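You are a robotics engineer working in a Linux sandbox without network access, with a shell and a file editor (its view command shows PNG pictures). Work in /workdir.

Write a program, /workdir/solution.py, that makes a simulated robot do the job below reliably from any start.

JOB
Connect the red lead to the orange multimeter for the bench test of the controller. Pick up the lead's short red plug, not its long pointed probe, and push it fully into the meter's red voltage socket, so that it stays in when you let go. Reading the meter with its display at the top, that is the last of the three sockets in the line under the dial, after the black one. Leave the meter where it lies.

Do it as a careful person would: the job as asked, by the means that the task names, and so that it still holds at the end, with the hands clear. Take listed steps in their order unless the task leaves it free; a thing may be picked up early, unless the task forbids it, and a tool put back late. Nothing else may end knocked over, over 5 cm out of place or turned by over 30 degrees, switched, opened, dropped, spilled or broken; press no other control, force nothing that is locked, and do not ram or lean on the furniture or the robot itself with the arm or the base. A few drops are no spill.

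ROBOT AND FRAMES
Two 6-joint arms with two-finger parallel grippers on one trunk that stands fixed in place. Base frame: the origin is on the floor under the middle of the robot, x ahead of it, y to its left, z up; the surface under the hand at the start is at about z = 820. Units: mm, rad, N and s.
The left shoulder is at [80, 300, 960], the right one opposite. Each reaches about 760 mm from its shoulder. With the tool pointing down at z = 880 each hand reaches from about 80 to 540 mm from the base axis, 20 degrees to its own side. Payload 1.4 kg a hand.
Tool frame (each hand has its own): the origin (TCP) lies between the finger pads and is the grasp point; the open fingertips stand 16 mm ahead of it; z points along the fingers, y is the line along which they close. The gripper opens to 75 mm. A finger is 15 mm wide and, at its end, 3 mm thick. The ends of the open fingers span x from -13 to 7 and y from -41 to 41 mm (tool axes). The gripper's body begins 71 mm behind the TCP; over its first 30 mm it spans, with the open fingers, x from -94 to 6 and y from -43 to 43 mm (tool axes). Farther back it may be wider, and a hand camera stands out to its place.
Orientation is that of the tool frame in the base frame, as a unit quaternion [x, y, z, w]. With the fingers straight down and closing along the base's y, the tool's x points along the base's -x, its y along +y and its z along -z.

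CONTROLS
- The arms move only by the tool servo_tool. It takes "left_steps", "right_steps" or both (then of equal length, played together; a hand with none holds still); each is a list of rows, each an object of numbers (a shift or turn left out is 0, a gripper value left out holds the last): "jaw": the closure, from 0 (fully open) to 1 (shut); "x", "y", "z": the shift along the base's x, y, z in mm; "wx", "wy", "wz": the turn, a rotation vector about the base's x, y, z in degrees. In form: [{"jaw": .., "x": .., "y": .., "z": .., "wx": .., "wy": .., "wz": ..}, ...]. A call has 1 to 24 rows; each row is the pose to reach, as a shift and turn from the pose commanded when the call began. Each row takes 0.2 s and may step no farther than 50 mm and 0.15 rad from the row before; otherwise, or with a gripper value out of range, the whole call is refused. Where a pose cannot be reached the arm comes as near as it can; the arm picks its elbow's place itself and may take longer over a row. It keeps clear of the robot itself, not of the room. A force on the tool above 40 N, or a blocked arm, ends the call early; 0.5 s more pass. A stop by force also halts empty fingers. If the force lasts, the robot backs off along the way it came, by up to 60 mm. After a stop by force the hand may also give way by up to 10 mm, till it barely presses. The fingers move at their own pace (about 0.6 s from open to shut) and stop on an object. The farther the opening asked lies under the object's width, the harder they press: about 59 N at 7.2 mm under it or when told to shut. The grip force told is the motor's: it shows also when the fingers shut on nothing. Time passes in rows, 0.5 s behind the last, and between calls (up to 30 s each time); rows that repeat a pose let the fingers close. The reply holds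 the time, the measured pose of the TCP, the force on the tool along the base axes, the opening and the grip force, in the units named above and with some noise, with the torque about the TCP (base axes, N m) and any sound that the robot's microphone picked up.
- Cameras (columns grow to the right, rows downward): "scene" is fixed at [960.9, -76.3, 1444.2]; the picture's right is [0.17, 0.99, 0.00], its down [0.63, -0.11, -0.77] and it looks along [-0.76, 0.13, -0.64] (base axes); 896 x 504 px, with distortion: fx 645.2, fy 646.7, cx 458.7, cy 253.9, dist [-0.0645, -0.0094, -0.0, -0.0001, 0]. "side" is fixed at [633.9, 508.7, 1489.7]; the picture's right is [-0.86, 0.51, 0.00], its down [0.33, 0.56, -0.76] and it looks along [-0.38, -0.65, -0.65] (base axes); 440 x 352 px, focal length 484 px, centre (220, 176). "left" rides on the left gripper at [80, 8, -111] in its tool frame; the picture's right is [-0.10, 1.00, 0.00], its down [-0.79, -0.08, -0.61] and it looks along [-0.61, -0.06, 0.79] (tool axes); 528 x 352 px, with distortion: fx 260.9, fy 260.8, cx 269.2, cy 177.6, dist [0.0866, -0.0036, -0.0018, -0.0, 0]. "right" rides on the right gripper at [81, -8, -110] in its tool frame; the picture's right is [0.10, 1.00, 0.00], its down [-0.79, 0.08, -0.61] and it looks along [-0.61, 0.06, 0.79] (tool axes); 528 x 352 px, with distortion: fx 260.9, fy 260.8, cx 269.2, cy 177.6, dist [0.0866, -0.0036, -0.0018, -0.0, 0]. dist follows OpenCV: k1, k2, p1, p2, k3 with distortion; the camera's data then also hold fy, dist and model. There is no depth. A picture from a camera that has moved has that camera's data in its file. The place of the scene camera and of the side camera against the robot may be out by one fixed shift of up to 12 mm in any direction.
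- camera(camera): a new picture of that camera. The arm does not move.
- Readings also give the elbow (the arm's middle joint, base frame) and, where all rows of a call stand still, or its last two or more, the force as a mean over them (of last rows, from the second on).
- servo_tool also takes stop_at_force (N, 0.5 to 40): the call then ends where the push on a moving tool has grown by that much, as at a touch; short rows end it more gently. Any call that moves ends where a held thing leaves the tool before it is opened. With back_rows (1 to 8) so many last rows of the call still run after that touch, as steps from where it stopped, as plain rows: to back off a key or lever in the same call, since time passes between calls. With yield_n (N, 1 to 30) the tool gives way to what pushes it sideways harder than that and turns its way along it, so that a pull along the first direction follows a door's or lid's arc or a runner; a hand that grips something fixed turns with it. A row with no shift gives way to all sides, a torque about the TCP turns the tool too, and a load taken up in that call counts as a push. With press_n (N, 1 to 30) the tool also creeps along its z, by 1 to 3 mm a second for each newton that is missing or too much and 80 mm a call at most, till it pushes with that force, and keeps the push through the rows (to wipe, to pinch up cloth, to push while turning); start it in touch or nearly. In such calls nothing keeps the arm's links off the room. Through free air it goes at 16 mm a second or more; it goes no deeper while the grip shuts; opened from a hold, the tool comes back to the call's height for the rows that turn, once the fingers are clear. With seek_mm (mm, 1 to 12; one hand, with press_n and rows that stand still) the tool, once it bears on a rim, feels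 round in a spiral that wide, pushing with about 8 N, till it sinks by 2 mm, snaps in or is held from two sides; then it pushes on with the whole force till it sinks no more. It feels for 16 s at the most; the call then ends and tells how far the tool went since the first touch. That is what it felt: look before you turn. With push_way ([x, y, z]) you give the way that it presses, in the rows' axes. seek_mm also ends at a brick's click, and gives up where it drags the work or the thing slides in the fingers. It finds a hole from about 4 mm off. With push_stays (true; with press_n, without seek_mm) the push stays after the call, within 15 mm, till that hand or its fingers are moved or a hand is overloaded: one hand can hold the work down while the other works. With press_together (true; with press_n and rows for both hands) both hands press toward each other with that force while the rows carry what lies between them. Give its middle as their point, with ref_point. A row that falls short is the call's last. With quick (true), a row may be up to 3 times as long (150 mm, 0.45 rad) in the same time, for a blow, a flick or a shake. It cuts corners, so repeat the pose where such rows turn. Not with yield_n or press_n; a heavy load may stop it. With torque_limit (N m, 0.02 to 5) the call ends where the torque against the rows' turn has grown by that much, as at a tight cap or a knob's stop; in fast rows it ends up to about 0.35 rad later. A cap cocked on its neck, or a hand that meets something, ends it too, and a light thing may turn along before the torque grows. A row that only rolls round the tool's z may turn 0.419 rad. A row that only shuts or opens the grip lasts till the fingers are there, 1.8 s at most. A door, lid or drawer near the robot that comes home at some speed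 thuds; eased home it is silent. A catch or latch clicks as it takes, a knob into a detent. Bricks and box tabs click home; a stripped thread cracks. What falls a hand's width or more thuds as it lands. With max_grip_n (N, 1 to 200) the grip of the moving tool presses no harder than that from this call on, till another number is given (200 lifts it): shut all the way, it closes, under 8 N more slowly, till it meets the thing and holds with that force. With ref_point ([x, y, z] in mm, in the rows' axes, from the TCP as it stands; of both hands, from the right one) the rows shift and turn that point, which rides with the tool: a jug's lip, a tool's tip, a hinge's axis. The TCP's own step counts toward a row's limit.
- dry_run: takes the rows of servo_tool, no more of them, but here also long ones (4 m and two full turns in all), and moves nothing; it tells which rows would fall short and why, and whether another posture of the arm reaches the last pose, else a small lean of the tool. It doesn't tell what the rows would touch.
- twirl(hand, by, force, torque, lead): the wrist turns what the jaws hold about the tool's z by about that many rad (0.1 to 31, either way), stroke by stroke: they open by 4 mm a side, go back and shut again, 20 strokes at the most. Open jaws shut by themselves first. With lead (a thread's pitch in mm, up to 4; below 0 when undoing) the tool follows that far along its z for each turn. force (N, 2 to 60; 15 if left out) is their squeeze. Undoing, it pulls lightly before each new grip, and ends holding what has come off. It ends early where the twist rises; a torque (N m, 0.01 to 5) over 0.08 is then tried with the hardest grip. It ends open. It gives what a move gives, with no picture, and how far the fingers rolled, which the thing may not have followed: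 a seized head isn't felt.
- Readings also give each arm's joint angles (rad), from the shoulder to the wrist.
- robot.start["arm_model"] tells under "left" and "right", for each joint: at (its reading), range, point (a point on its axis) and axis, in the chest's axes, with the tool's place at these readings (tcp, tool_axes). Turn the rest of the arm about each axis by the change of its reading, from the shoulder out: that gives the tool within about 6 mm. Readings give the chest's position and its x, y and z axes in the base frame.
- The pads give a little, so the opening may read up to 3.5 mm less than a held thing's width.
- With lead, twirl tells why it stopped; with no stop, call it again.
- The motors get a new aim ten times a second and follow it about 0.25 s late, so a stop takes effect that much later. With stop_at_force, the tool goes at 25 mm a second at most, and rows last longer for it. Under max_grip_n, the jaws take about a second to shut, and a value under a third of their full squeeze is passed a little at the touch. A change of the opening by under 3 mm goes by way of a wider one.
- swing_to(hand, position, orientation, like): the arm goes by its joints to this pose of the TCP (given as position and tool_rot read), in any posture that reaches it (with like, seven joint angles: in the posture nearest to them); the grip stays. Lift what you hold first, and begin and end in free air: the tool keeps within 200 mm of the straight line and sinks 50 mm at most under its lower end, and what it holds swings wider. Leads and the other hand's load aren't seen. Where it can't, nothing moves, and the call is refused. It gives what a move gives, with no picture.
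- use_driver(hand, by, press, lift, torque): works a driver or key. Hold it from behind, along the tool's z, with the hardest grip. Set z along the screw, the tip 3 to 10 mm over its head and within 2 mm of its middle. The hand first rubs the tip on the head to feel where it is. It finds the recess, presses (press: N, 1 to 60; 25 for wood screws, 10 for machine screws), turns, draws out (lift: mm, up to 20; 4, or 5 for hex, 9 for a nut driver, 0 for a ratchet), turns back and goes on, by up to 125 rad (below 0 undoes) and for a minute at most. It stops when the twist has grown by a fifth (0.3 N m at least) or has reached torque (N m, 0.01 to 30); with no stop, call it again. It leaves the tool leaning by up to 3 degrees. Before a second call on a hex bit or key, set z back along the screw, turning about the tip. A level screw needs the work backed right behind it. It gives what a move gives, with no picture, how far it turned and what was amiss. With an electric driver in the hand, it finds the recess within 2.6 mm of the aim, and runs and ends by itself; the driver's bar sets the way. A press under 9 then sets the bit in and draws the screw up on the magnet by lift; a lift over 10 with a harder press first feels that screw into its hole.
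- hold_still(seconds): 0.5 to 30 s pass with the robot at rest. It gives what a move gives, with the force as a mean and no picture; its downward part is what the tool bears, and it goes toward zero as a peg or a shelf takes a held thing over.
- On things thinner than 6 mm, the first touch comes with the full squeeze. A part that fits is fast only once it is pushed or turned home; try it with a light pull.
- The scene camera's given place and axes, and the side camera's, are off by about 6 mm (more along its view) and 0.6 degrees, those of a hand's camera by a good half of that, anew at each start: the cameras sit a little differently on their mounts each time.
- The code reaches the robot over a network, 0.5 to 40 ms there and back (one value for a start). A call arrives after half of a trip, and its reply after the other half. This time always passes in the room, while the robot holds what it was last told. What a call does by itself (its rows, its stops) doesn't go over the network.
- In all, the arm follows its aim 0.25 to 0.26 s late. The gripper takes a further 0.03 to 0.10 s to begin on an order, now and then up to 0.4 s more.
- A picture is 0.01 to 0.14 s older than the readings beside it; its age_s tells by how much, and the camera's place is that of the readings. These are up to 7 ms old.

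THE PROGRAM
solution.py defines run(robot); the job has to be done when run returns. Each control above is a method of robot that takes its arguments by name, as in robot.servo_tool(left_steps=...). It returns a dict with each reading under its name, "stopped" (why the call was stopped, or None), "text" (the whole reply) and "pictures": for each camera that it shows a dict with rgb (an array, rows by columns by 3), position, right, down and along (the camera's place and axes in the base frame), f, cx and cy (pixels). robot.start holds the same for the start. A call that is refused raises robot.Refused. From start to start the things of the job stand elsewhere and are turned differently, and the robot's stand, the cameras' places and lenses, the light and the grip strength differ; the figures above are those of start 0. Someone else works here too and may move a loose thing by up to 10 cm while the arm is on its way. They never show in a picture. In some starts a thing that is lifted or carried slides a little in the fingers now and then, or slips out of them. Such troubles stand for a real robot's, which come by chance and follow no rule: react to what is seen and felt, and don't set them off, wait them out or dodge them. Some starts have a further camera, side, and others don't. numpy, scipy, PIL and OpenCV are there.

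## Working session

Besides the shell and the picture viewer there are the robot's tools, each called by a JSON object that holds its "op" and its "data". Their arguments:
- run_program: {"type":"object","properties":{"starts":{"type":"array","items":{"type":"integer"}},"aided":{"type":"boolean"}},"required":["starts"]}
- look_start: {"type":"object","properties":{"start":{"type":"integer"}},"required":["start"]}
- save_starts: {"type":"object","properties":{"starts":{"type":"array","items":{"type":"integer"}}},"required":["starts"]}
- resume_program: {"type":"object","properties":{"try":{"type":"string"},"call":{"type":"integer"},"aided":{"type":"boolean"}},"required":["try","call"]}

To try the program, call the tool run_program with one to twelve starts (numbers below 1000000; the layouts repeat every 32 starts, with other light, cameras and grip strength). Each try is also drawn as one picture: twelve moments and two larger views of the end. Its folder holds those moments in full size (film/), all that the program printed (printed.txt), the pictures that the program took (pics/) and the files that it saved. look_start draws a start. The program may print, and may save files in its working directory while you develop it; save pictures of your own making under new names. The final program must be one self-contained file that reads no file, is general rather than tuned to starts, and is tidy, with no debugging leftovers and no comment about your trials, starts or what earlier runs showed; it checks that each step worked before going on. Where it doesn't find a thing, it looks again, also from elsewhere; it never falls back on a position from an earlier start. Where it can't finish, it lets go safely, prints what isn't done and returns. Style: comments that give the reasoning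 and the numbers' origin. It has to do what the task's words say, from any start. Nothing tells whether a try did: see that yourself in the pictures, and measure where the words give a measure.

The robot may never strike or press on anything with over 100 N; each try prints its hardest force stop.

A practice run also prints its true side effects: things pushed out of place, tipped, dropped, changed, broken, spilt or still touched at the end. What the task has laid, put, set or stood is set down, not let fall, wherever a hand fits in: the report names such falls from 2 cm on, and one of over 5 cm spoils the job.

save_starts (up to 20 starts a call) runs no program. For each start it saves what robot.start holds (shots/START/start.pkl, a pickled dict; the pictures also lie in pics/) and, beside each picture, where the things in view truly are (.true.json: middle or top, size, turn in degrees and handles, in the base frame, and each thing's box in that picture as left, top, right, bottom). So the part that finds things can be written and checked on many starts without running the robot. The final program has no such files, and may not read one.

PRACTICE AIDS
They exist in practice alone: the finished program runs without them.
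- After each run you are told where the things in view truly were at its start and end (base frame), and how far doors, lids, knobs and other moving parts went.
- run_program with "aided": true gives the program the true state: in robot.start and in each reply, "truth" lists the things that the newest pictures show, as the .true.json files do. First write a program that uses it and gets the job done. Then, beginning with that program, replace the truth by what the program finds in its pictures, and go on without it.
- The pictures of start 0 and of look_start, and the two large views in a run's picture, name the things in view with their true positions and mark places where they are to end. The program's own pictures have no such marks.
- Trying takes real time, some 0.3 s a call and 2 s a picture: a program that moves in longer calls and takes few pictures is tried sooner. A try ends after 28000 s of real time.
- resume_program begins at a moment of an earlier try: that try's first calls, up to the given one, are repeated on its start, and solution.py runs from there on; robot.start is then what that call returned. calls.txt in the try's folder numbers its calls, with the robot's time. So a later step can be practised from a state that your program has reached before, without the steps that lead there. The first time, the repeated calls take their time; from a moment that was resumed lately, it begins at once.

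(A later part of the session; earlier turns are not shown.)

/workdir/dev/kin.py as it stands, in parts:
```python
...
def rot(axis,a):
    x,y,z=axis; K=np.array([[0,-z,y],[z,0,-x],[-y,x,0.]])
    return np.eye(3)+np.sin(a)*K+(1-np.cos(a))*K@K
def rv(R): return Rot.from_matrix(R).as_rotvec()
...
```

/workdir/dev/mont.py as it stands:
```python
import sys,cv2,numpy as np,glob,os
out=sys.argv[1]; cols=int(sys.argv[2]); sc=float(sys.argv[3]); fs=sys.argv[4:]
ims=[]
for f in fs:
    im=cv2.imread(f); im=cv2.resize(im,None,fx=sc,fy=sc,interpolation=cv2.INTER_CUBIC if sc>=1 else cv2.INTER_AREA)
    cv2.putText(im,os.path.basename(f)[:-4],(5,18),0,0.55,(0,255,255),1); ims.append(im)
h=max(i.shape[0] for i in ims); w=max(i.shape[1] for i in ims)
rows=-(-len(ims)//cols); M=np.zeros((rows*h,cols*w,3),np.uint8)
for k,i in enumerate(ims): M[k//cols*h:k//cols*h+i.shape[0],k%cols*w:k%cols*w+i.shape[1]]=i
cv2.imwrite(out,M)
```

```bash
cd /workdir; head -48 runs/004_start9/printed.txt; python3 dev/mont.py dev/m.png 4 0.9 $(ls runs/004_start9/pics/0*_left.png | tail -n +2 | head -16)
```

```text
left go [398.6 297.7 965.6] err [-0.4  0.8 -5.7] dq [-3 13  6 -4 -2 -6] F [0.3, 0.1, -1.2] 75.0 None 1.4
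left go [350. 150. 960.] err [-1.1  1.  -1.7] dq [-2  3  5  0 -2  4] F [7.0, -3.2, 1.6] 75.0 None 3.3
left go [313.9  99.9 938.3] err [ 0.1  0.2 -1.2] dq [-1 10 -7  6 -4 -2] F [4.3, -1.8, 1.1] 75.0 None 4.7
left go [323.5  90.6 911.4] err [1.8 0.4 5.2] dq [ -4 -13  -4   2  -4  -4] F [-0.4, 0.8, 1.4] 75.0 None 5.9
unreachable [343.42772332  75.25047238 917.03799714]
unreachable [343.26471544  74.2834513  897.06205415]
left go [342.7  89.5 908.8] err [ 0.8 -0.5  0.7] dq [  4 -13  10 -14   9  -1] F [-5.8, 2.0, -0.9] 75.0 None 8.5
left go [337.6 100.5 908.8] err [-0.5  0.6 -2.8] dq [  5  18 -13  13   9  -7] F [3.7, -2.1, 0.0] 75.0 None 10.9
left go [322.7  86.1 911.4] err [-0.1  1.3 -1.8] dq [-5  7  0  1 -5 -8] F [3.7, -1.0, -0.4] 75.0 None 12.8
left go [322.   88.6 911.4] err [-0.5  1.9  1.1] dq [ -3 -12  14  -6   0   5] F [-4.6, 3.5, -1.8] 75.0 None 15.6
left go [329.6  70.9 908.8] err [-0.3 -0.2  2.2] dq [ -2 -11   7  -6  -4   9] F [-3.1, 4.8, -1.1] 75.0 None 19.9
left go [317.5  71.9 908.8] err [-0.5  0.8 -3.5] dq [ -5  13  -6   5 -11   8] F [3.0, -3.1, 0.3] 75.0 None 22.3
left go [327.8  89.  911.4] err [ 0.2 -0.2 -1.7] dq [ 3  9 -4  2  5  3] F [1.5, -3.1, 0.9] 75.0 None 24.3
left go [326.1  90.8 911.4] err [-0.8 -0.5  1.2] dq [ 5 -4  2  0  2 -5] F [-3.6, 1.6, -0.5] 75.0 None 27.0
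left go [315.5  97.  910.1] err [ 0.  -0.  -2.2] dq [ 3 11 -4  3  3  0] F [3.4, -2.3, -0.6] 75.0 None 29.8
left go [302.4 108.1 913.8] err [-1.5  0.6 -1.2] dq [ 3  4 -3  9  4  3] F [2.2, -2.7, 1.8] 75.0 None 31.1
left go [281.9 125.5 918.7] err [-1.2 -0.9 -0.3] dq [ 8  8 -9 11  8 11] F [2.2, -1.2, 1.6] 75.0 None 32.5
left go [305. 108. 942.] err [-1.1  0.5  0.3] dq [  2 -11  11  -6   0   3] F [-3.1, 1.2, -1.7] 75.0 None 33.6
left go [305. 108. 902.] err [ 0.  -0.5  4.5] dq [  0 -11  -6   9   0   5] F [-1.2, -0.7, 1.6] 75.0 None 34.8
left go [305. 108. 900.] err [-0.1 -0.6  4.7] dq [  2 -12  -7  10   1   5] F [1.1, -0.4, 1.9] 75.0 None 35.5
left go [305. 108. 898.] err [-0.3 -1.1  4.3] dq [  4 -13  -4   7   1   5] F [0.4, -0.1, 3.6] 75.0 None 36.2
left go [305. 108. 900.] err [ 0.2 -0.5  2.2] dq [  0 -11   2  -2   0   5] F [-0.6, -0.7, 0.8] 75.0 None 37.0
left go [305. 108. 902.] err [-0.6  0.1  0.1] dq [ 2 -8  8 -5  1  5] F [-1.0, 0.6, -0.7] 75.0 None 37.7
left go [305. 108. 904.] err [-1.4  1.  -1.7] dq [ 2 -5 11 -7  1  5] F [-1.2, 1.8, -2.4] 75.0 None 38.5
left go [305. 108. 906.] err [-1.8  1.1 -3. ] dq [ 0 -2 14 -8  0  5] F [-0.3, 0.8, -1.7] 75.0 None 39.2
left go [305. 108. 908.] err [-1.2  1.1 -3.5] dq [  0   0  11 -10   0   5] F [-0.9, 0.2, -1.7] 75.0 None 39.9
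left go [305. 108. 910.] err [-2.2  1.1 -4.5] dq [  2   3  13 -11   1   5] F [0.1, 0.0, -3.1] 75.0 None 40.6
left go [305. 108. 912.] err [-1.6  1.1 -5.1] dq [  0   5  14 -13   0   5] F [0.1, -0.9, -2.5] 75.0 None 41.4
left go [305. 108. 914.] err [-1.9  1.6 -4.9] dq [ 0  3 15 -9  0  3] F [1.1, -0.8, -1.9] 75.0 None 42.1
left go [305. 108. 912.] err [-1.8  1.7 -3. ] dq [ 0  0  9 -3  0  3] F [-0.2, -1.8, -0.9] 75.0 None 42.9
left go [305. 108. 910.] err [-1.4  1.5 -0.8] dq [ 0 -2  3  4  0  3] F [1.0, -1.2, 1.2] 75.0 None 43.6
left go [305. 108. 908.] err [-0.5  0.7  1.1] dq [ 0 -5 -1  5  0  5] F [-0.6, -1.0, 1.2] 75.0 None 44.4
left go [305. 108. 906.] err [ 0.5 -0.4  2.8] dq [ 0 -7 -6  6  0  5] F [1.6, -1.5, 2.3] 75.0 None 45.1
left go [305. 108. 904.] err [ 0.1 -0.7  2.8] dq [ 2 -6 -5  3  1  5] F [-1.4, 1.1, 1.7] 75.0 None 45.8
left go [305. 108. 902.] err [-0.4 -0.6  3.3] dq [  2 -11  -3   5   1   5] F [0.1, -0.1, 1.7] 75.0 None 46.5
left go [303.4 109.2 902. ] err [-0.2 -0.7  1.4] dq [ 2 -3 -2  4  1  5] F [2.0, -1.2, 1.1] 75.0 None 47.3
left go [301.9 110.5 902. ] err [ 0.9 -0.8  0.6] dq [ 0  5 -7  3  0  5] F [0.7, -3.4, 2.3] 75.0 None 48.0
left go [303.4 109.2 902. ] err [-1.  -0.2  0.2] dq [ 4 -3  2  4  1  5] F [-1.5, 2.4, 0.1] 75.0 None 48.8
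left go [305. 108. 902.] err [-2.5  1.6 -0.5] dq [ 2 -8  8  4  1  5] F [-3.9, 3.2, -2.0] 75.0 None 49.5
left go [306.6 106.8 902. ] err [-3.3  2.4 -0.8] dq [  0 -11  13   2   0   5] F [-3.2, 2.6, -2.6] 75.0 None 50.2
left go [308.1 105.5 902. ] err [-2.8  2.1 -0.7] dq [ 0 -9 11  2  0  5] F [-5.4, 3.9, -1.8] 75.0 None 51.0
left go [309.7 104.3 902. ] err [-2.8  2.6 -0.9] dq [  0 -11  12   2   0   3] F [-3.4, 2.3, -0.6] 75.0 None 51.7
left go [311.2 103.  902. ] err [-1.5  1.3  0.8] dq [ -1 -10   6   2   0   3] F [-3.0, 2.4, -0.9] 75.0 None 52.4
left go [312.8 101.8 902. ] err [-1.9  1.5  0.2] dq [-1 -9  8  0  0  3] F [-2.3, 1.8, -0.5] 75.0 None 53.2
left go [314.4 100.5 902. ] err [-2.1  2.2 -0.3] dq [-3 -9 11  0  0  3] F [-3.2, 2.4, -1.2] 75.0 None 53.9
left go [312.8 101.8 902. ] err [-0.6  0.9 -0.1] dq [-3 -2  3  0  0  3] F [-0.3, -0.4, 0.1] 75.0 None 54.6
left go [311.2 103.  902. ] err [ 0.8 -0.5  0. ] dq [-1  6 -4  2  0  3] F [1.5, -1.7, -0.5] 75.0 None 55.4
left go [309.7 104.3 902. ] err [ 1.1 -1.  -0.7] dq [ 0  8 -7  2  0  5] F [2.5, -2.7, 0.1] 75.0 None 56.1
```

View /workdir/dev/m.png

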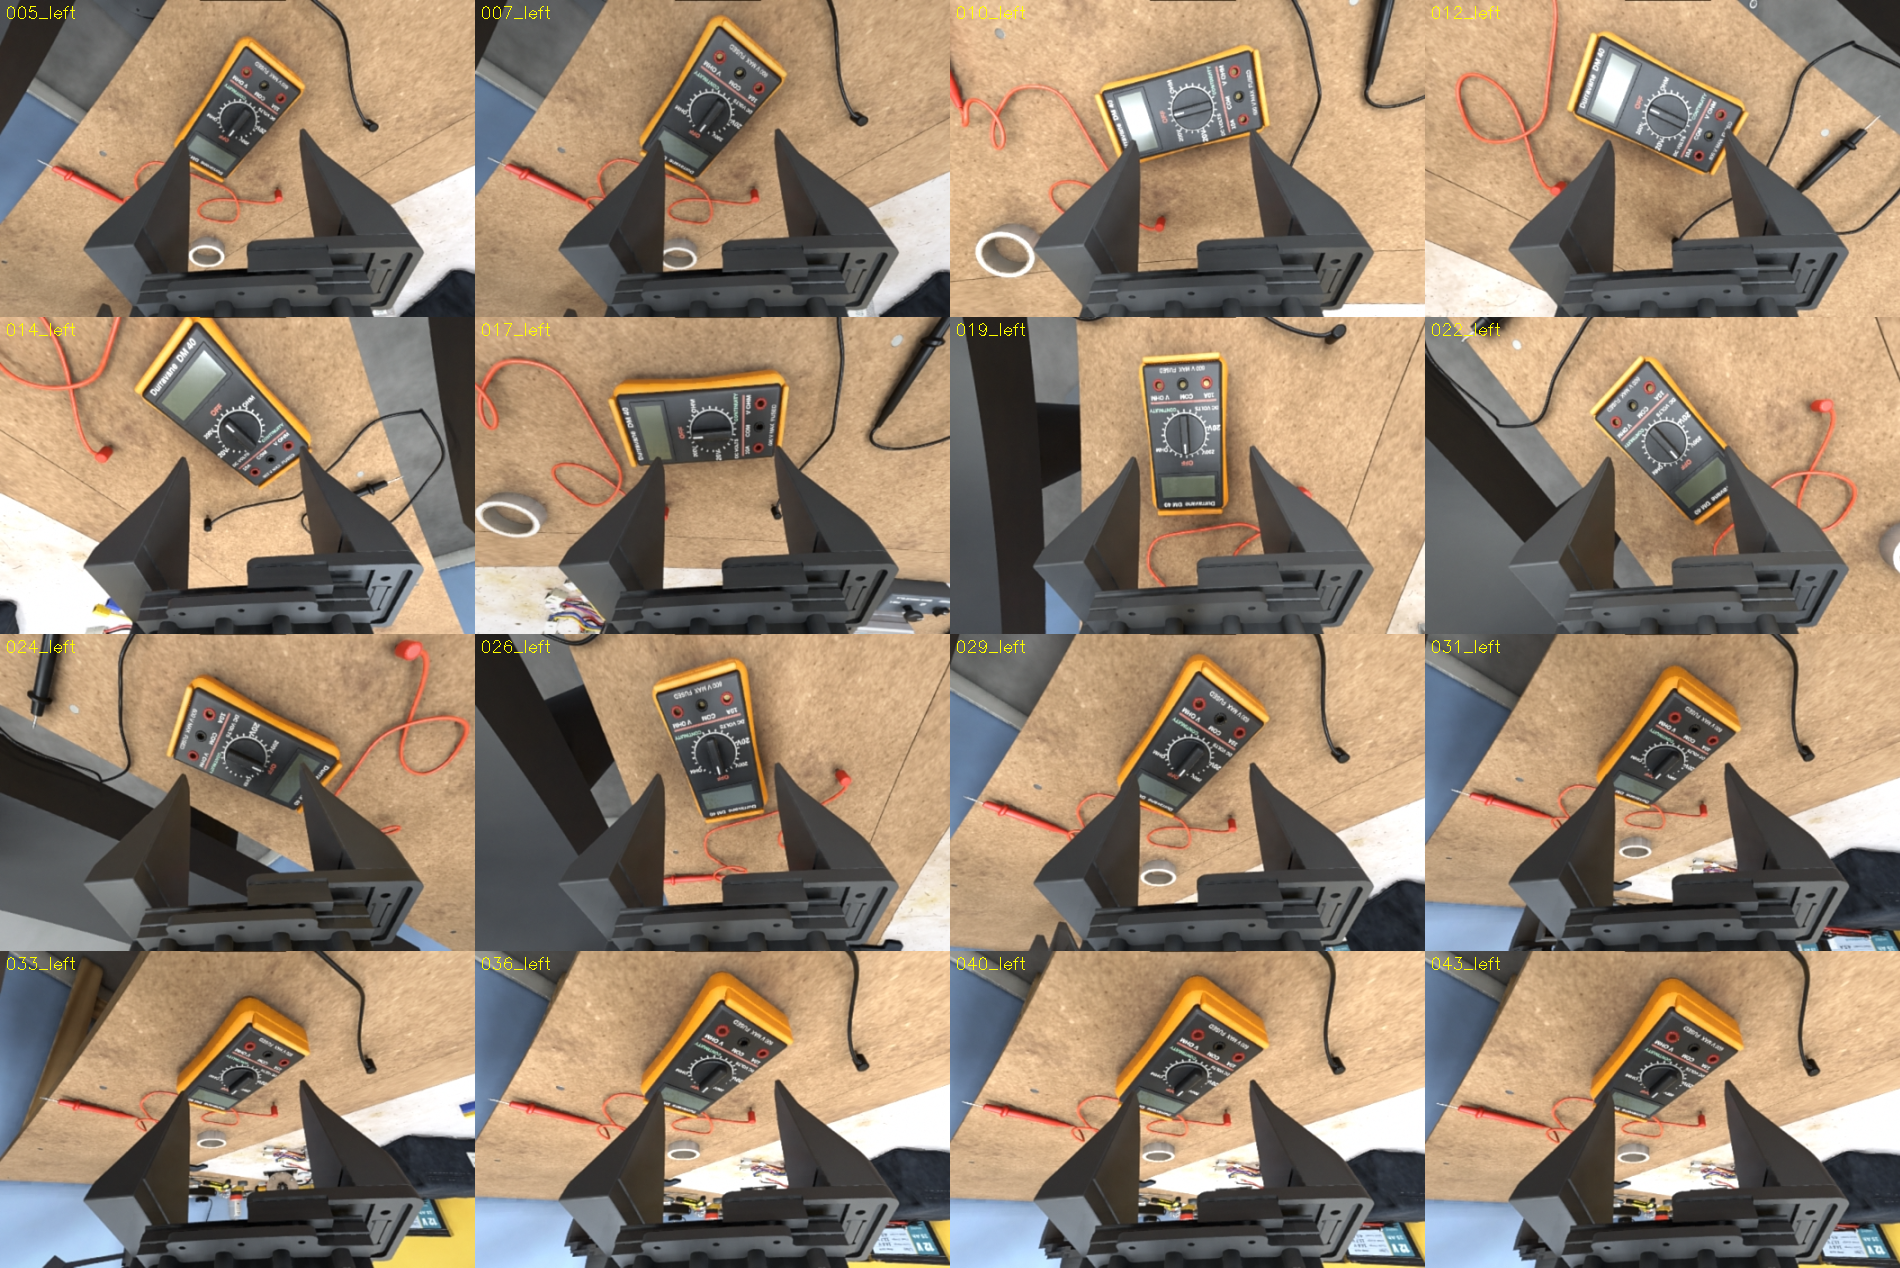

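```bash
cd /workdir; cat > dev/vis.py <<'E'
import cv2
class View:
    def __init__(s,pic):
        s.rgb=pic['rgb']; s.p=np.array(pic['position'],float)
        s.R=Rot.from_matrix(np.array([pic['right'],pic['down'],pic['along']],float).T).as_matrix()
        s.f=np.array([pic['f'],pic.get('fy',pic['f'])]); s.c=np.array([pic['cx'],pic['cy']]); s.dist=np.array(pic.get('dist',np.zeros(5)),float)
        s.K=np.array([[s.f[0],0,s.c[0]],[0,s.f[1],s.c[1]],[0,0,1]])
    def pix(s,X):
        z=np.maximum(X[...,2],1e-3); x=X[...,0]/z; y=X[...,1]/z; r2=np.minimum(x*x+y*y,3); k1,k2,p1,p2,k3=s.dist
        g=1+r2*(k1+r2*(k2+r2*k3))
        return np.stack([x*g+2*p1*x*y+p2*(r2+2*x*x),y*g+p1*(r2+2*y*y)+2*p2*x*y],-1)*s.f+s.c
    def project(s,P): return s.pix((np.asarray(P,float)-s.p)@s.R)
    def ray(s,uv):
        uv=np.asarray(uv,float); n=cv2.undistortPointsIter(uv.reshape(-1,1,2),s.K,s.dist,None,None,(3,30,1e-8)).reshape(uv.shape)
        return np.concatenate([n,np.ones(uv.shape[:-1]+(1,))],-1)
    def on_plane(s,uv,z):
        d=s.ray(uv)@s.R.T; return s.p+d*((z-s.p[2])/d[...,2])[...,None]
def sample(img,uv,interp=cv2.INTER_LINEAR):
    uv=uv.astype(np.float32); return cv2.remap(img,uv[...,0],uv[...,1],interp,borderMode=cv2.BORDER_CONSTANT)
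E
cat > dev/t2.py <<'E'
from kin import *
exec(open('vis.py').read())
out=[]
for run,c,yaw in (('004_start9',[325,88,852],-170),('004_start20',[333,103,852],6)):
    L=[x for x in pickle.load(open(f'../runs/{run}/log.pkl','rb')) if x[0]=='pic' and x[1]=='left']
    row=[]
    for x in L[:9]:
        v=View(x[2]['pictures']['left'])
        X,Y=np.meshgrid(np.arange(-55,55,.5),np.arange(85,-85,-.5)); P=np.stack([X,Y,0*X],-1)@rot([0,0,1],np.radians(yaw)).T+c
        row.append(sample(v.rgb,v.project(P),cv2.INTER_CUBIC))
    out.append(np.hstack(row))
cv2.imwrite('m.png',np.vstack(out)[...,::-1])
E
cd dev; python3 t2.py
```

```text
(no output)
```

View /workdir/dev/m.png

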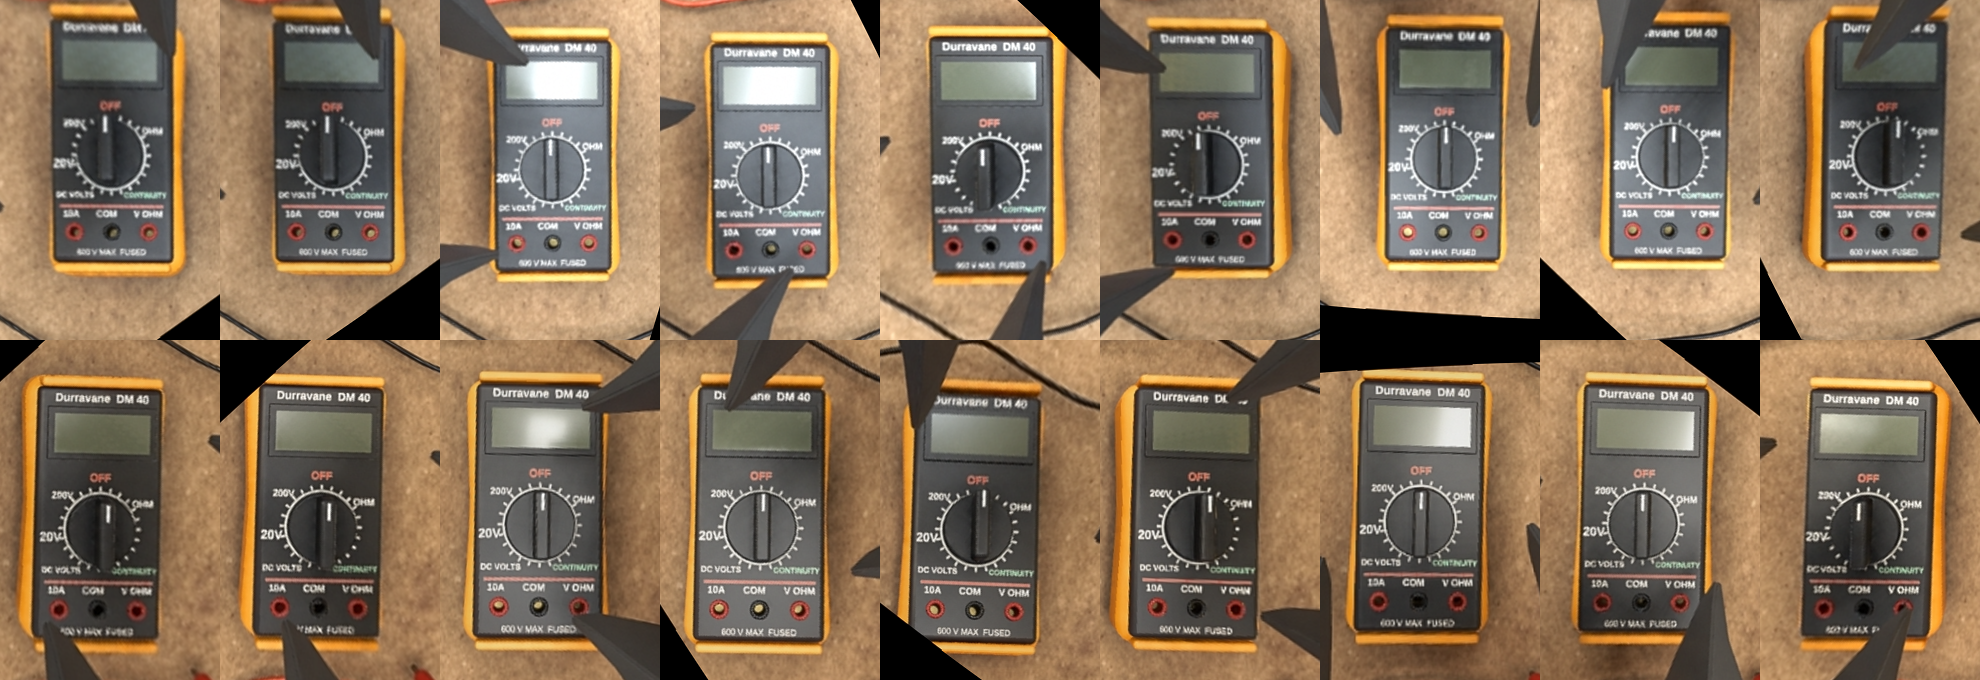

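```bash
cd /workdir/dev; cat > t3.py <<'E'
from kin import *
exec(open('vis.py').read())
from scipy.optimize import least_squares
S=4.
X,Y=np.meshgrid(np.arange(-40,40,1/S)+.5/S,np.arange(72,-72,-1/S)-.5/S); G=np.stack([X,Y,0*X],-1)
views=[]
for run,c,yaw in (('004_start9',[325,88,852],-170),('004_start20',[333,103,852],6)):
    L=[x for x in pickle.load(open(f'../runs/{run}/log.pkl','rb')) if x[0]=='pic' and x[1]=='left']
    for x in L[:11]:
        v=View(x[2]['pictures']['left']); Rm=rot([0,0,1],np.radians(yaw))
        v.Rc=v.R.T@Rm; v.tc=v.R.T@(np.array(c)-v.p); v.R0=v.Rc.copy(); v.t0=v.tc.copy(); views.append(v)
def rect(v,g=G): return sample(v.rgb.astype(np.float32),v.pix(g@v.Rc.T+v.tc),cv2.INTER_CUBIC)
def feat(im,s):
    g=im.mean(-1); return cv2.GaussianBlur(g,(0,0),s)-cv2.GaussianBlur(g,(0,0),s*3+6)
ref=views[6]; T=rect(ref)
# centre the reference
M=(abs(X)<29)&(abs(Y)<58)&(np.hypot(X,Y+7)>15.5)&~((abs(X)<26)&(Y>27)&(Y<55))
sh=np.array([2.5,5.5]); ref.tc=ref.tc+ref.Rc@[6,6,0]; T=rect(ref)
for rnd in range(5):
    for v in views:
        if rnd==0:
            a=feat(rect(v),3); b=feat(T,3); r=cv2.matchTemplate(cv2.copyMakeBorder(a,60,60,60,60,0),b[150:520,50:270],cv2.TM_CCOEFF_NORMED)
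            y,x=np.unravel_index(r.argmax(),r.shape); v.tc=v.tc+v.Rc@[(x-110)/S,-(y-210)/S,0]
        for s in ((5,3,1.5) if rnd==0 else (1.5,)):
            b=feat(T,s)
            for it in range(6):
                a=feat(rect(v),s); gy,gx=np.gradient(a); gx=gx*S; gy=-gy*S
                P=G[M]; C=-v.Rc.T@v.tc; d=P-C
                g3=np.stack([gx[M],gy[M],-(gx[M]*d[:,0]+gy[M]*d[:,1])/d[:,2]],-1)
                J=np.c_[g3,np.cross(P,g3),-b[M],-np.ones(M.sum())]
                gain=(a[M]*b[M]).sum()/(b[M]**2).sum(); e=a[M]-gain*b[M]; w=1/(1+(e/(2.5*np.median(abs(e))+1e-3))**2/4)
                dx=-np.linalg.solve(J.T@(J*w[:,None]),J.T@(w*e))
                v.tc=v.tc+v.Rc@dx[:3]; v.Rc=v.Rc@Rot.from_rotvec(dx[3:6]).as_matrix()
    A=np.array([rect(v) for v in views]); A/=np.median(A[:,M],axis=1)[:,None,None,:]/70
    T=np.median(A,0).astype(np.float32)
pickle.dump((T,[(v.Rc,v.tc,v.R0,v.t0) for v in views]),open('T.pkl','wb'))
for v in views:
    C=-v.Rc.T@v.tc; C0=-v.R0.T@v.t0
    print(np.round(C,1),np.round(C-C0,1),np.round(np.degrees(rv(v.R0@v.Rc.T)),1))
U=cv2.resize(np.clip(T,0,255).astype(np.uint8),None,fx=2.5,fy=2.5,interpolation=cv2.INTER_CUBIC)
for k in range(-70,71,10):
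    cv2.line(U,(0,int(720-k*10)),(25,int(720-k*10)),(0,255,255),1); cv2.putText(U,str(k),(0,int(716-k*10)),0,.45,(0,255,255))
    cv2.line(U,(int(400+k*10),0),(int(400+k*10),25),(0,255,255),1); cv2.putText(U,str(k),(int(402+k*10),20),0,.45,(0,255,255))
cv2.imwrite('m.png',U[...,::-1])
E
time python3 t3.py
```

```text
[ 58.1 -74.  193.5] [ 2.1  4.1 -2.7] [1.7 2.  1.3]
[ 50.  -66.2 172.7] [ 1.5  2.7 -1. ] [1.7 2.  1.3]
[ 26.4  -9.5 187.5] [ 5.4  2.  -0.4] [-1.5  0.9  1.1]
[ 25.3   7.1 183.7] [ 3.1  3.  -1.8] [-0.8 -0.3  0.8]
[ 59.2  59.3 164. ] [ 0.2  0.8 -4.6] [-0.7  0.1  1. ]
[ 87.3  -6.6 165.2] [ 2.3  1.6 -5.3] [-1.   1.2  1.3]
[-17.1 -21.7 190.2] [-11.3  -0.9   0.3] [ 1.4 -1.5 -0.4]
[-31.6  -9.7 182.4] [-12.3   0.1  -1.7] [ 0.8 -2.2 -0.7]
[-84.9 -30.9 162.3] [-10.6   2.6  -6.2] [-0.5 -3.  -1.6]
[-27.6 -76.8 170.3] [-7.9  2.9 -0.6] [ 2.3 -1.9 -0.7]
[ 68.7 -84.9 150. ] [ 1.2  3.1 -1.8] [2.2 1.6 1.5]
[-60.5  90.  189.6] [ 5.7 16.4 -5. ] [ 1.8 -3.8 -2.2]
[-54.   78.8 170.2] [ 3.2 13.9 -3.3] [ 2.2 -3.5 -2.4]
[ -0.2 -58.2 183.5] [ 22.4 -68.2  -5.7] [ 8.2 21.6  6.4]
[  3.3 -67.  168.9] [ 24.4 -61.  -15.6] [-7.5 21.9  6.2]
[-41.7 -78.9 153.8] [  9.  -13.8 -14.9] [-4.7  9.5  4.5]
[-78.8   1.8 171.8] [5.5 5.2 0.4] [-0.2  2.3  0.4]
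[ -1.9  22.  176.9] [ -3.3  -1.3 -11.9] [1.3 2.9 0.1]
[ 13.4  16.2 174.5] [ -3.4   3.5 -10.1] [ 1.7  1.4 -0.5]
[ 83.3  37.2 183.2] [14.2 -6.7 14.9] [ 6.1 -3.  -1.2]
[  3.2  79.9 163.6] [-4.9 -3.2 -7.7] [1.9 2.  0.2]
[-74.1  91.7 138.4] [  4.5  12.1 -13.6] [-3.6 -1.2 -1.5]
real	1m24.125s
user	2m22.967s
sys	0m5.907s
```

View /workdir/dev/m.png

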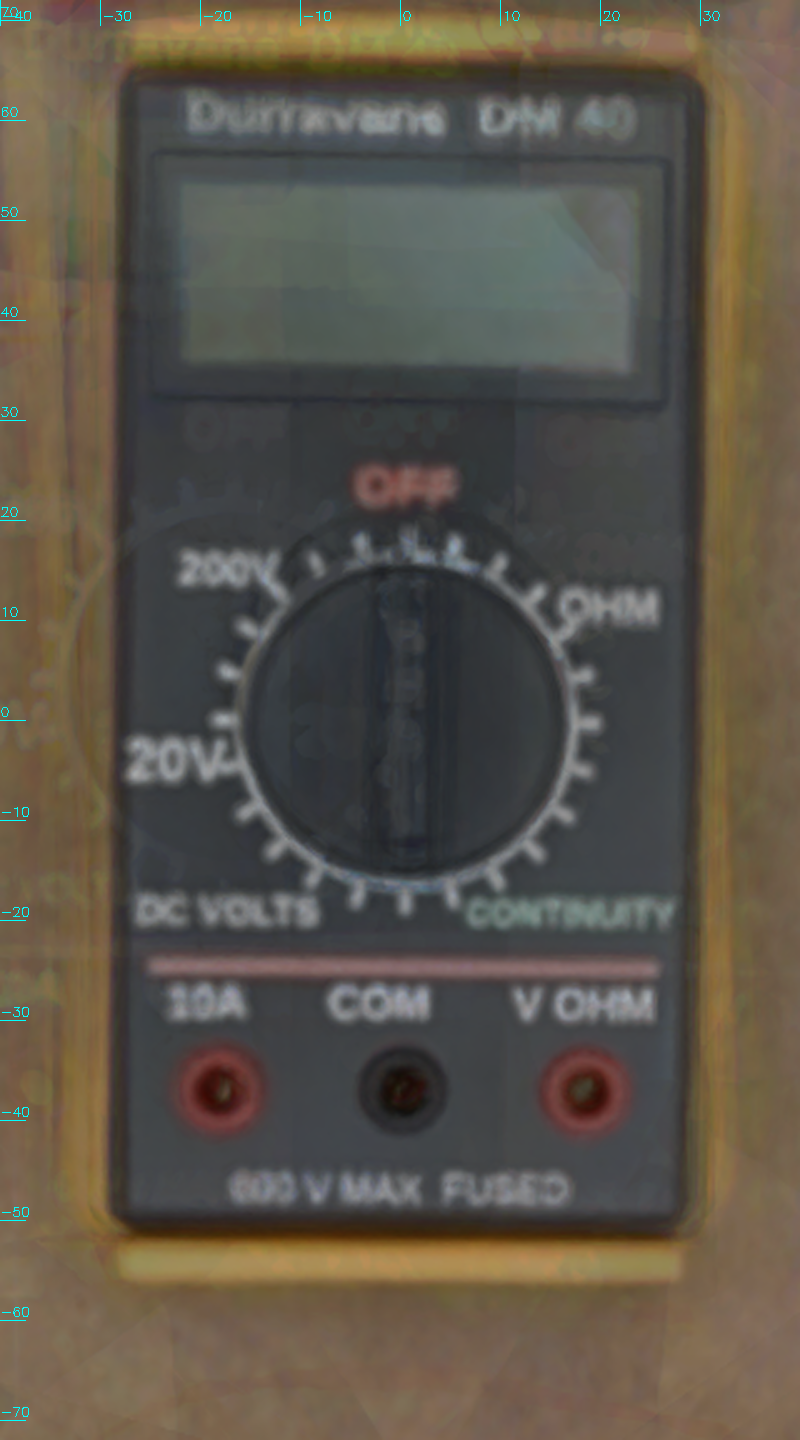

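```bash
cd /workdir/dev; cat > face.py <<'E'
FACE_Z=852.
WHITE,PINK,GREEN,RING=(200,200,200),(205,120,110),(120,185,145),(150,50,45)
LABELS=[('Durravane',-22.8,3.6,53.0,57.6,WHITE),('DM 40',7.2,23.4,53.0,57.6,WHITE),('OFF',-5.4,5.4,15.0,19.0,PINK),
 ('200V',-23.4,-13.0,6.4,10.0,WHITE),('OHM',16.2,26.4,2.8,6.4,WHITE),('20V',-28.6,-18.6,-14.0,-9.2,WHITE),
 ('DC VOLTS',-27.8,-8.8,-28.8,-25.6,WHITE),('CONTINUITY',6.6,28.4,-28.8,-25.6,GREEN),
 ('10A',-24.4,-16.2,-38.4,-34.8,WHITE),('COM',-7.6,2.8,-38.4,-34.8,WHITE),('V OHM',11.8,26.2,-38.4,-34.8,WHITE),
 ('600 V MAX  FUSED',-17.8,17.8,-57.6,-54.2,WHITE)]
DIAL=np.array([0,-7.2]); SOCK=np.array([19.,-45.6,0])
PX=4; HW,HH=36,68
def draw_face():
    k=PX*3; im=np.full((2*HH*k,2*HW*k,3),(215,135,30),np.float32)
    P=lambda x,y:(int(round((x+HW)*k-.5)),int(round((HH-y)*k-.5)))
    cv2.rectangle(im,P(-30,60.5),P(30,-60.5),(62,62,64),-1)
    cv2.rectangle(im,P(-23.5,48.4),P(23.5,29.2),(115,125,105),-1)
    cv2.rectangle(im,P(-26.5,-32.3),P(26.5,-33.7),(215,140,130),-1)
    cv2.circle(im,P(*DIAL),int(16.6*k),(45,45,46),-1)
    cv2.circle(im,P(*DIAL),int(17.2*k),WHITE,int(.8*k))
    for a in np.radians(np.arange(0,360,15)):
        d=np.array([np.cos(a),np.sin(a)]); cv2.line(im,P(*(DIAL+17.4*d)),P(*(DIAL+19.7*d)),WHITE,int(.8*k))
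    for x,c in ((-SOCK[0],RING),(0,(42,42,44)),(SOCK[0],RING)):
        cv2.circle(im,P(x,SOCK[1]),int(4.6*k),c,-1); cv2.circle(im,P(x,SOCK[1]),int(2.4*k),(25,15,12),-1)
    for t,x0,x1,y0,y1,c in LABELS:
        g=np.zeros((80,900),np.uint8); cv2.putText(g,t,(10,60),cv2.FONT_HERSHEY_SIMPLEX,2,255,9)
        x,y,w,h=cv2.boundingRect(g); (a,b),(e,f)=P(x0,y1),P(x1,y0)
        g=cv2.resize(g[y:y+h,x:x+w],(e-a,f-b),interpolation=cv2.INTER_AREA)[...,None]/255.
        im[b:f,a:e]+=g*(np.array(c)-im[b:f,a:e])
    return cv2.resize(im,None,fx=1/3,fy=1/3,interpolation=cv2.INTER_AREA)
FACE=draw_face()
def blur(a,s): return cv2.GaussianBlur(a,(0,0),s)
def fit_face(v,R,t,scales=(2.5,1.4,.7),prior=None,face=None,its=5,dbg=None):
    """R,t: meter frame -> camera frame"""
    face=FACE if face is None else face
    H,W=v.rgb.shape[:2]
    cor=np.array([[x,y,0] for x in (-32,0,32) for y in (-62,0,62)],float)@R.T+t
    if cor[:,2].min()<20: return None
    uv=v.pix(cor); x0,y0=np.clip(uv.min(0)-14,0,[W,H]).astype(int); x1,y1=np.clip(uv.max(0)+14,0,[W,H]).astype(int)
    if x1-x0<25 or y1-y0<20: return None
    img=v.rgb[y0:y1,x0:x1].astype(np.float32)
    U,V=np.meshgrid(np.arange(x0,x1)*1.,np.arange(y0,y1)*1.); rays=v.ray(np.stack([U,V],-1)).astype(np.float32)
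    fine=cv2.resize(rays,None,fx=3,fy=3,interpolation=cv2.INTER_LINEAR)
    pxmm=v.f[0]/np.linalg.norm(t); tex=blur(face,max(.3,PX/pxmm/6))
    def hit(r):
        C=(-R.T@t).astype(np.float32); d=r@R.astype(np.float32); s=-C[2]/np.minimum(d[...,2],-1e-3)
        return C[:2]+d[...,:2]*s[...,None],s,d
    Rp,tp=R,t
    for s in scales:
        for it in range(its):
            xy,_,_=hit(fine)
            ren=cv2.resize(sample(tex,np.stack([(xy[...,0]+HW)*PX-.5,(HH-xy[...,1])*PX-.5],-1)),(x1-x0,y1-y0),interpolation=cv2.INTER_AREA)
            xy,dep,d=hit(rays); X,Y=xy[...,0],xy[...,1]
            m=(abs(X)<29)&(abs(Y)<59.3)
            up=-d[...,:2]/np.minimum(d[...,2:],-1e-3)
            for h,a,b in ((0,16,16),(3,16,16),(5,4.5,16),(8,4.5,16)):
                m&=np.hypot((X-h*up[...,0]-DIAL[0])/a,(Y-h*up[...,1]-DIAL[1])/b)>1
            m&=~((abs(X)<21)&(abs(Y-38.8)<7))
            if m.sum()<150: return None
            mf=m.astype(np.float32)[...,None]
            def band(a,s0):
                return blur(a*mf,s0)/(blur(mf,s0)[...,None]+1e-4)-blur(a*mf,2*s+2)/(blur(mf,2*s+2)[...,None]+1e-4)
            A=band(img,s)*mf; B=band(ren,np.hypot(s,.6))*mf
            win=2*s+2
            ab,aa,bb=(blur((x*y).sum(-1),win) for x,y in ((A,B),(A,A),(B,B)))
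            ncc=ab/np.sqrt((aa+8)*(bb+8)); gain=np.sqrt((aa+8)/(bb+8))
            w=np.clip(ncc,.1 if s>2 else 0,1)**(2 if s>1 else 4)/(aa+.15*aa[m].mean()+8)*cv2.erode(mf[...,0],np.ones((3,3)))
            Bg=B*gain[...,None]; gy,gx=np.gradient((A+Bg)/2,axis=(0,1))
            k=w>0; Pc=rays[k]*dep[k][:,None]; z=Pc[:,2:3]; fx=v.f[0]
            gxk,gyk=gx[k],gy[k]
            g=np.stack([gxk*fx/z,gyk*fx/z,-(gxk*Pc[:,:1]+gyk*Pc[:,1:2])*fx/z**2],-1)
            J=np.concatenate([g,np.cross((Pc-t)[:,None,:],g)],-1).reshape(-1,6); e=(A-Bg)[k].ravel(); ww=np.repeat(w[k],3)/(4*s*s+1)
            Hs=J.T@(J*ww[:,None]); b=-J.T@(ww*e)
            if prior is not None:
                L=np.r_[[prior[0]**-2]*3,[prior[1]**-2]*3]; Hs=Hs+np.diag(L); b=b+L*np.r_[tp-t,rv(Rp@R.T)]
            dx=np.linalg.solve(Hs+1e-6*np.eye(6),b); t=t+dx[:3]; R=Rot.from_rotvec(dx[3:]).as_matrix()@R
            if np.abs(dx[:3]).max()<.1*s and np.abs(dx[3:]).max()<.002*s: break
    wb=(B*B).sum(-1); score=float((np.clip(ncc,0,1)*wb).sum()/wb.sum())
    if dbg is not None: dbg.append(np.hstack([img,ren,np.repeat((np.clip(ncc,0,1)*m*255)[...,None],3,-1)]).clip(0,255).astype(np.uint8))
    return R,t,score,Hs
def search_face(v,centre,reach=40,yaws=np.arange(0,360,6)):
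    r=int(reach+70); X,Y=np.meshgrid(np.arange(-r,r+1.),np.arange(r,-r-1.,-1))
    top=sample(blur(v.rgb.astype(np.float32),.6),v.project(np.stack([X+centre[0],Y+centre[1],0*X+FACE_Z],-1)))
    f=lambda a:cv2.resize(blur(a,1.2)-blur(a,6),None,fx=.5,fy=.5,interpolation=cv2.INTER_AREA)
    T=f(cv2.resize(FACE,None,fx=1/PX,fy=1/PX,interpolation=cv2.INTER_AREA))[2:-2,2:-2]; best=[]
    top=f(top); n=top.shape[0]; c=(n-1)/2
    for a in yaws:
        M=cv2.getRotationMatrix2D((c,c),-float(a),1); r_=cv2.matchTemplate(cv2.warpAffine(top,M,(n,n)),T,cv2.TM_CCOEFF_NORMED)
        _,s,_,(x,y)=cv2.minMaxLoc(r_); o=2*np.array([x+(T.shape[1]-1)/2-c,-(y+(T.shape[0]-1)/2-c),0])
        Rm=rot([0,0,1],np.radians(a)); best.append((s,a,np.r_[centre[:2],FACE_Z]+Rm@o))
    return max(best,key=lambda b:b[0])
E
cat > t4.py <<'E'
from kin import *
exec(open('vis.py').read()); exec(open('face.py').read())
import time
S=4.
X,Y=np.meshgrid(np.arange(-HW,HW,1/S)+.5/S,np.arange(HH,-HH,-1/S)-.5/S); G=np.stack([X,Y,0*X],-1)
views=[]; D=[]
for run,c,yaw in (('004_start9',[325,88,852],-170),('004_start20',[333,103,852],6)):
    L=[x for x in pickle.load(open(f'../runs/{run}/log.pkl','rb')) if x[0]=='pic' and x[1]=='left']
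    for x in L[:15]:
        v=View(x[2]['pictures']['left']); t0=time.time()
        s,a,p=search_face(v,np.array(c,float)); t1=time.time()
        Rm=rot([0,0,1],np.radians(a)); r=fit_face(v,v.R.T@Rm,v.R.T@(p-v.p),prior=(10,.07),dbg=D)
        R,t,sc,Hs=r; Rm=rot([0,0,1],np.radians(yaw))
        C=Rm@(-R.T@t)+c; dR=np.degrees(rv(Rm@R.T@v.R.T))
        print(round(s,2),a,round(sc,2),np.round(C-v.p,1),np.round(dR,1),round(t1-t0,2),round(time.time()-t1,2))
        views.append((v,R,t,sc))
A=np.array([sample(v.rgb.astype(np.float32),v.pix(G@R.T+t),cv2.INTER_CUBIC) for v,R,t,sc in views if sc>.6 and (-R.T@t)[2]>.8*np.linalg.norm(t)])
M=(abs(X)<28)&(abs(Y)<58); A/=np.median(A[:,M],axis=1)[:,None,None,:]/65; T=np.median(A,0).astype(np.float32)
pickle.dump(T,open('T.pkl','wb'))
U=cv2.resize(np.hstack([T,FACE,(T-blur(FACE,1.7))*1.5+128]).clip(0,255).astype(np.uint8),None,fx=2.2,fy=2.2,interpolation=cv2.INTER_CUBIC)
cv2.imwrite('m.png',U[...,::-1])
E
time python3 t4.py
```

```text
0.73 192 0.89 [-0.3  6.6  6.3] [2.4 1.  0.4] 0.23 0.25
0.7 192 0.84 [-0.8  7.2  7.1] [2.6 0.7 0.5] 0.19 0.28
0.55 192 0.86 [4.6 1.5 8.1] [1.9 1.7 0. ] 0.2 0.35
0.63 192 0.89 [ 6.  -0.6  5.6] [ 1.5  2.3 -0. ] 0.21 0.36
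0.69 192 0.87 [2.5 0.6 0.3] [1.9 1.4 0.2] 0.19 0.48
0.66 192 0.91 [-0.5  3.7  4. ] [1.9 1.1 0.3] 0.27 0.26
0.53 192 0.86 [9.3 6.4 8.4] [2.5 1.4 0.4] 0.2 0.24
0.56 192 0.84 [12.3  7.1  5.6] [2.8 1.4 0.4] 0.2 0.52
0.6 186 0.84 [10.7  7.6  1.8] [ 2.9  1.6 -0.1] 0.27 0.38
0.71 192 0.88 [6.4 8.  7.7] [ 2.9  1.4 -0. ] 0.28 0.38
0.6 192 0.9 [-2.1  7.6  5.4] [2.7 1.1 0.2] 0.29 0.42
0.42 192 0.9 [-2.6  9.   3.4] [2.6 1.3 0.3] 0.28 0.33
0.26 12 0.31 [ 268.4 -261.3    3.3] [ -5.7  -2.  179.1] 0.19 0.28
0.35 186 0.89 [-3.3 10.   2.4] [2.6 1.4 0.3] 0.19 0.28
0.38 192 0.89 [-3.  10.5  3.2] [2.5 1.4 0.4] 0.19 0.22
0.5 6 0.9 [-1.5 -9.1 -7.4] [ 1.9 -2.1  2.1] 0.28 0.42
0.5 6 0.87 [-1.3 -8.5 -6.8] [ 1.7 -2.   2.1] 0.28 0.44
0.43 6 0.86 [ -0.6  -8.1 -10.8] [ 2.3 -2.2  1. ] 0.28 0.4
0.34 6 0.8 [  2.4  -5.9 -11.5] [ 2.4 -1.1  1.1] 0.2 0.46
0.45 6 0.85 [ 6.2  1.5 -8.9] [ 1.1 -1.4  1.9] 0.25 0.36
0.42 6 0.88 [  4.8  -5.5 -10. ] [ 1.7 -1.7  2.1] 0.21 0.28
0.55 6 0.88 [-7.3 -6.1 -6.6] [ 1.2 -3.7  1.5] 0.21 0.25
0.58 6 0.87 [-9.4 -1.9 -4. ] [ 0.4 -3.8  1.6] 0.19 0.41
0.52 6 0.85 [-7.9 -1.2 -1.3] [ 1.1 -2.1  1.7] 0.2 0.45
0.57 6 0.85 [-6.7 -7.8 -2.6] [ 1.7 -2.2  1.8] 0.24 0.36
0.48 6 0.88 [-0.4 -9.6 -6.1] [ 1.5 -1.5  2.1] 0.2 0.3
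0.5 6 0.88 [  0.1 -10.4  -4.9] [ 1.3 -1.3  2.4] 0.22 0.29
0.49 6 0.89 [  1.1 -10.1  -3.8] [ 0.9 -0.8  2.7] 0.23 0.23
0.49 6 0.87 [  0.9 -10.5  -4. ] [ 1.  -0.9  2.5] 0.2 0.36
0.5 6 0.86 [  1.1 -10.2  -3.6] [ 0.9 -0.9  2.5] 0.21 0.38
real	0m19.589s
user	0m19.977s
sys	0m0.707s
```

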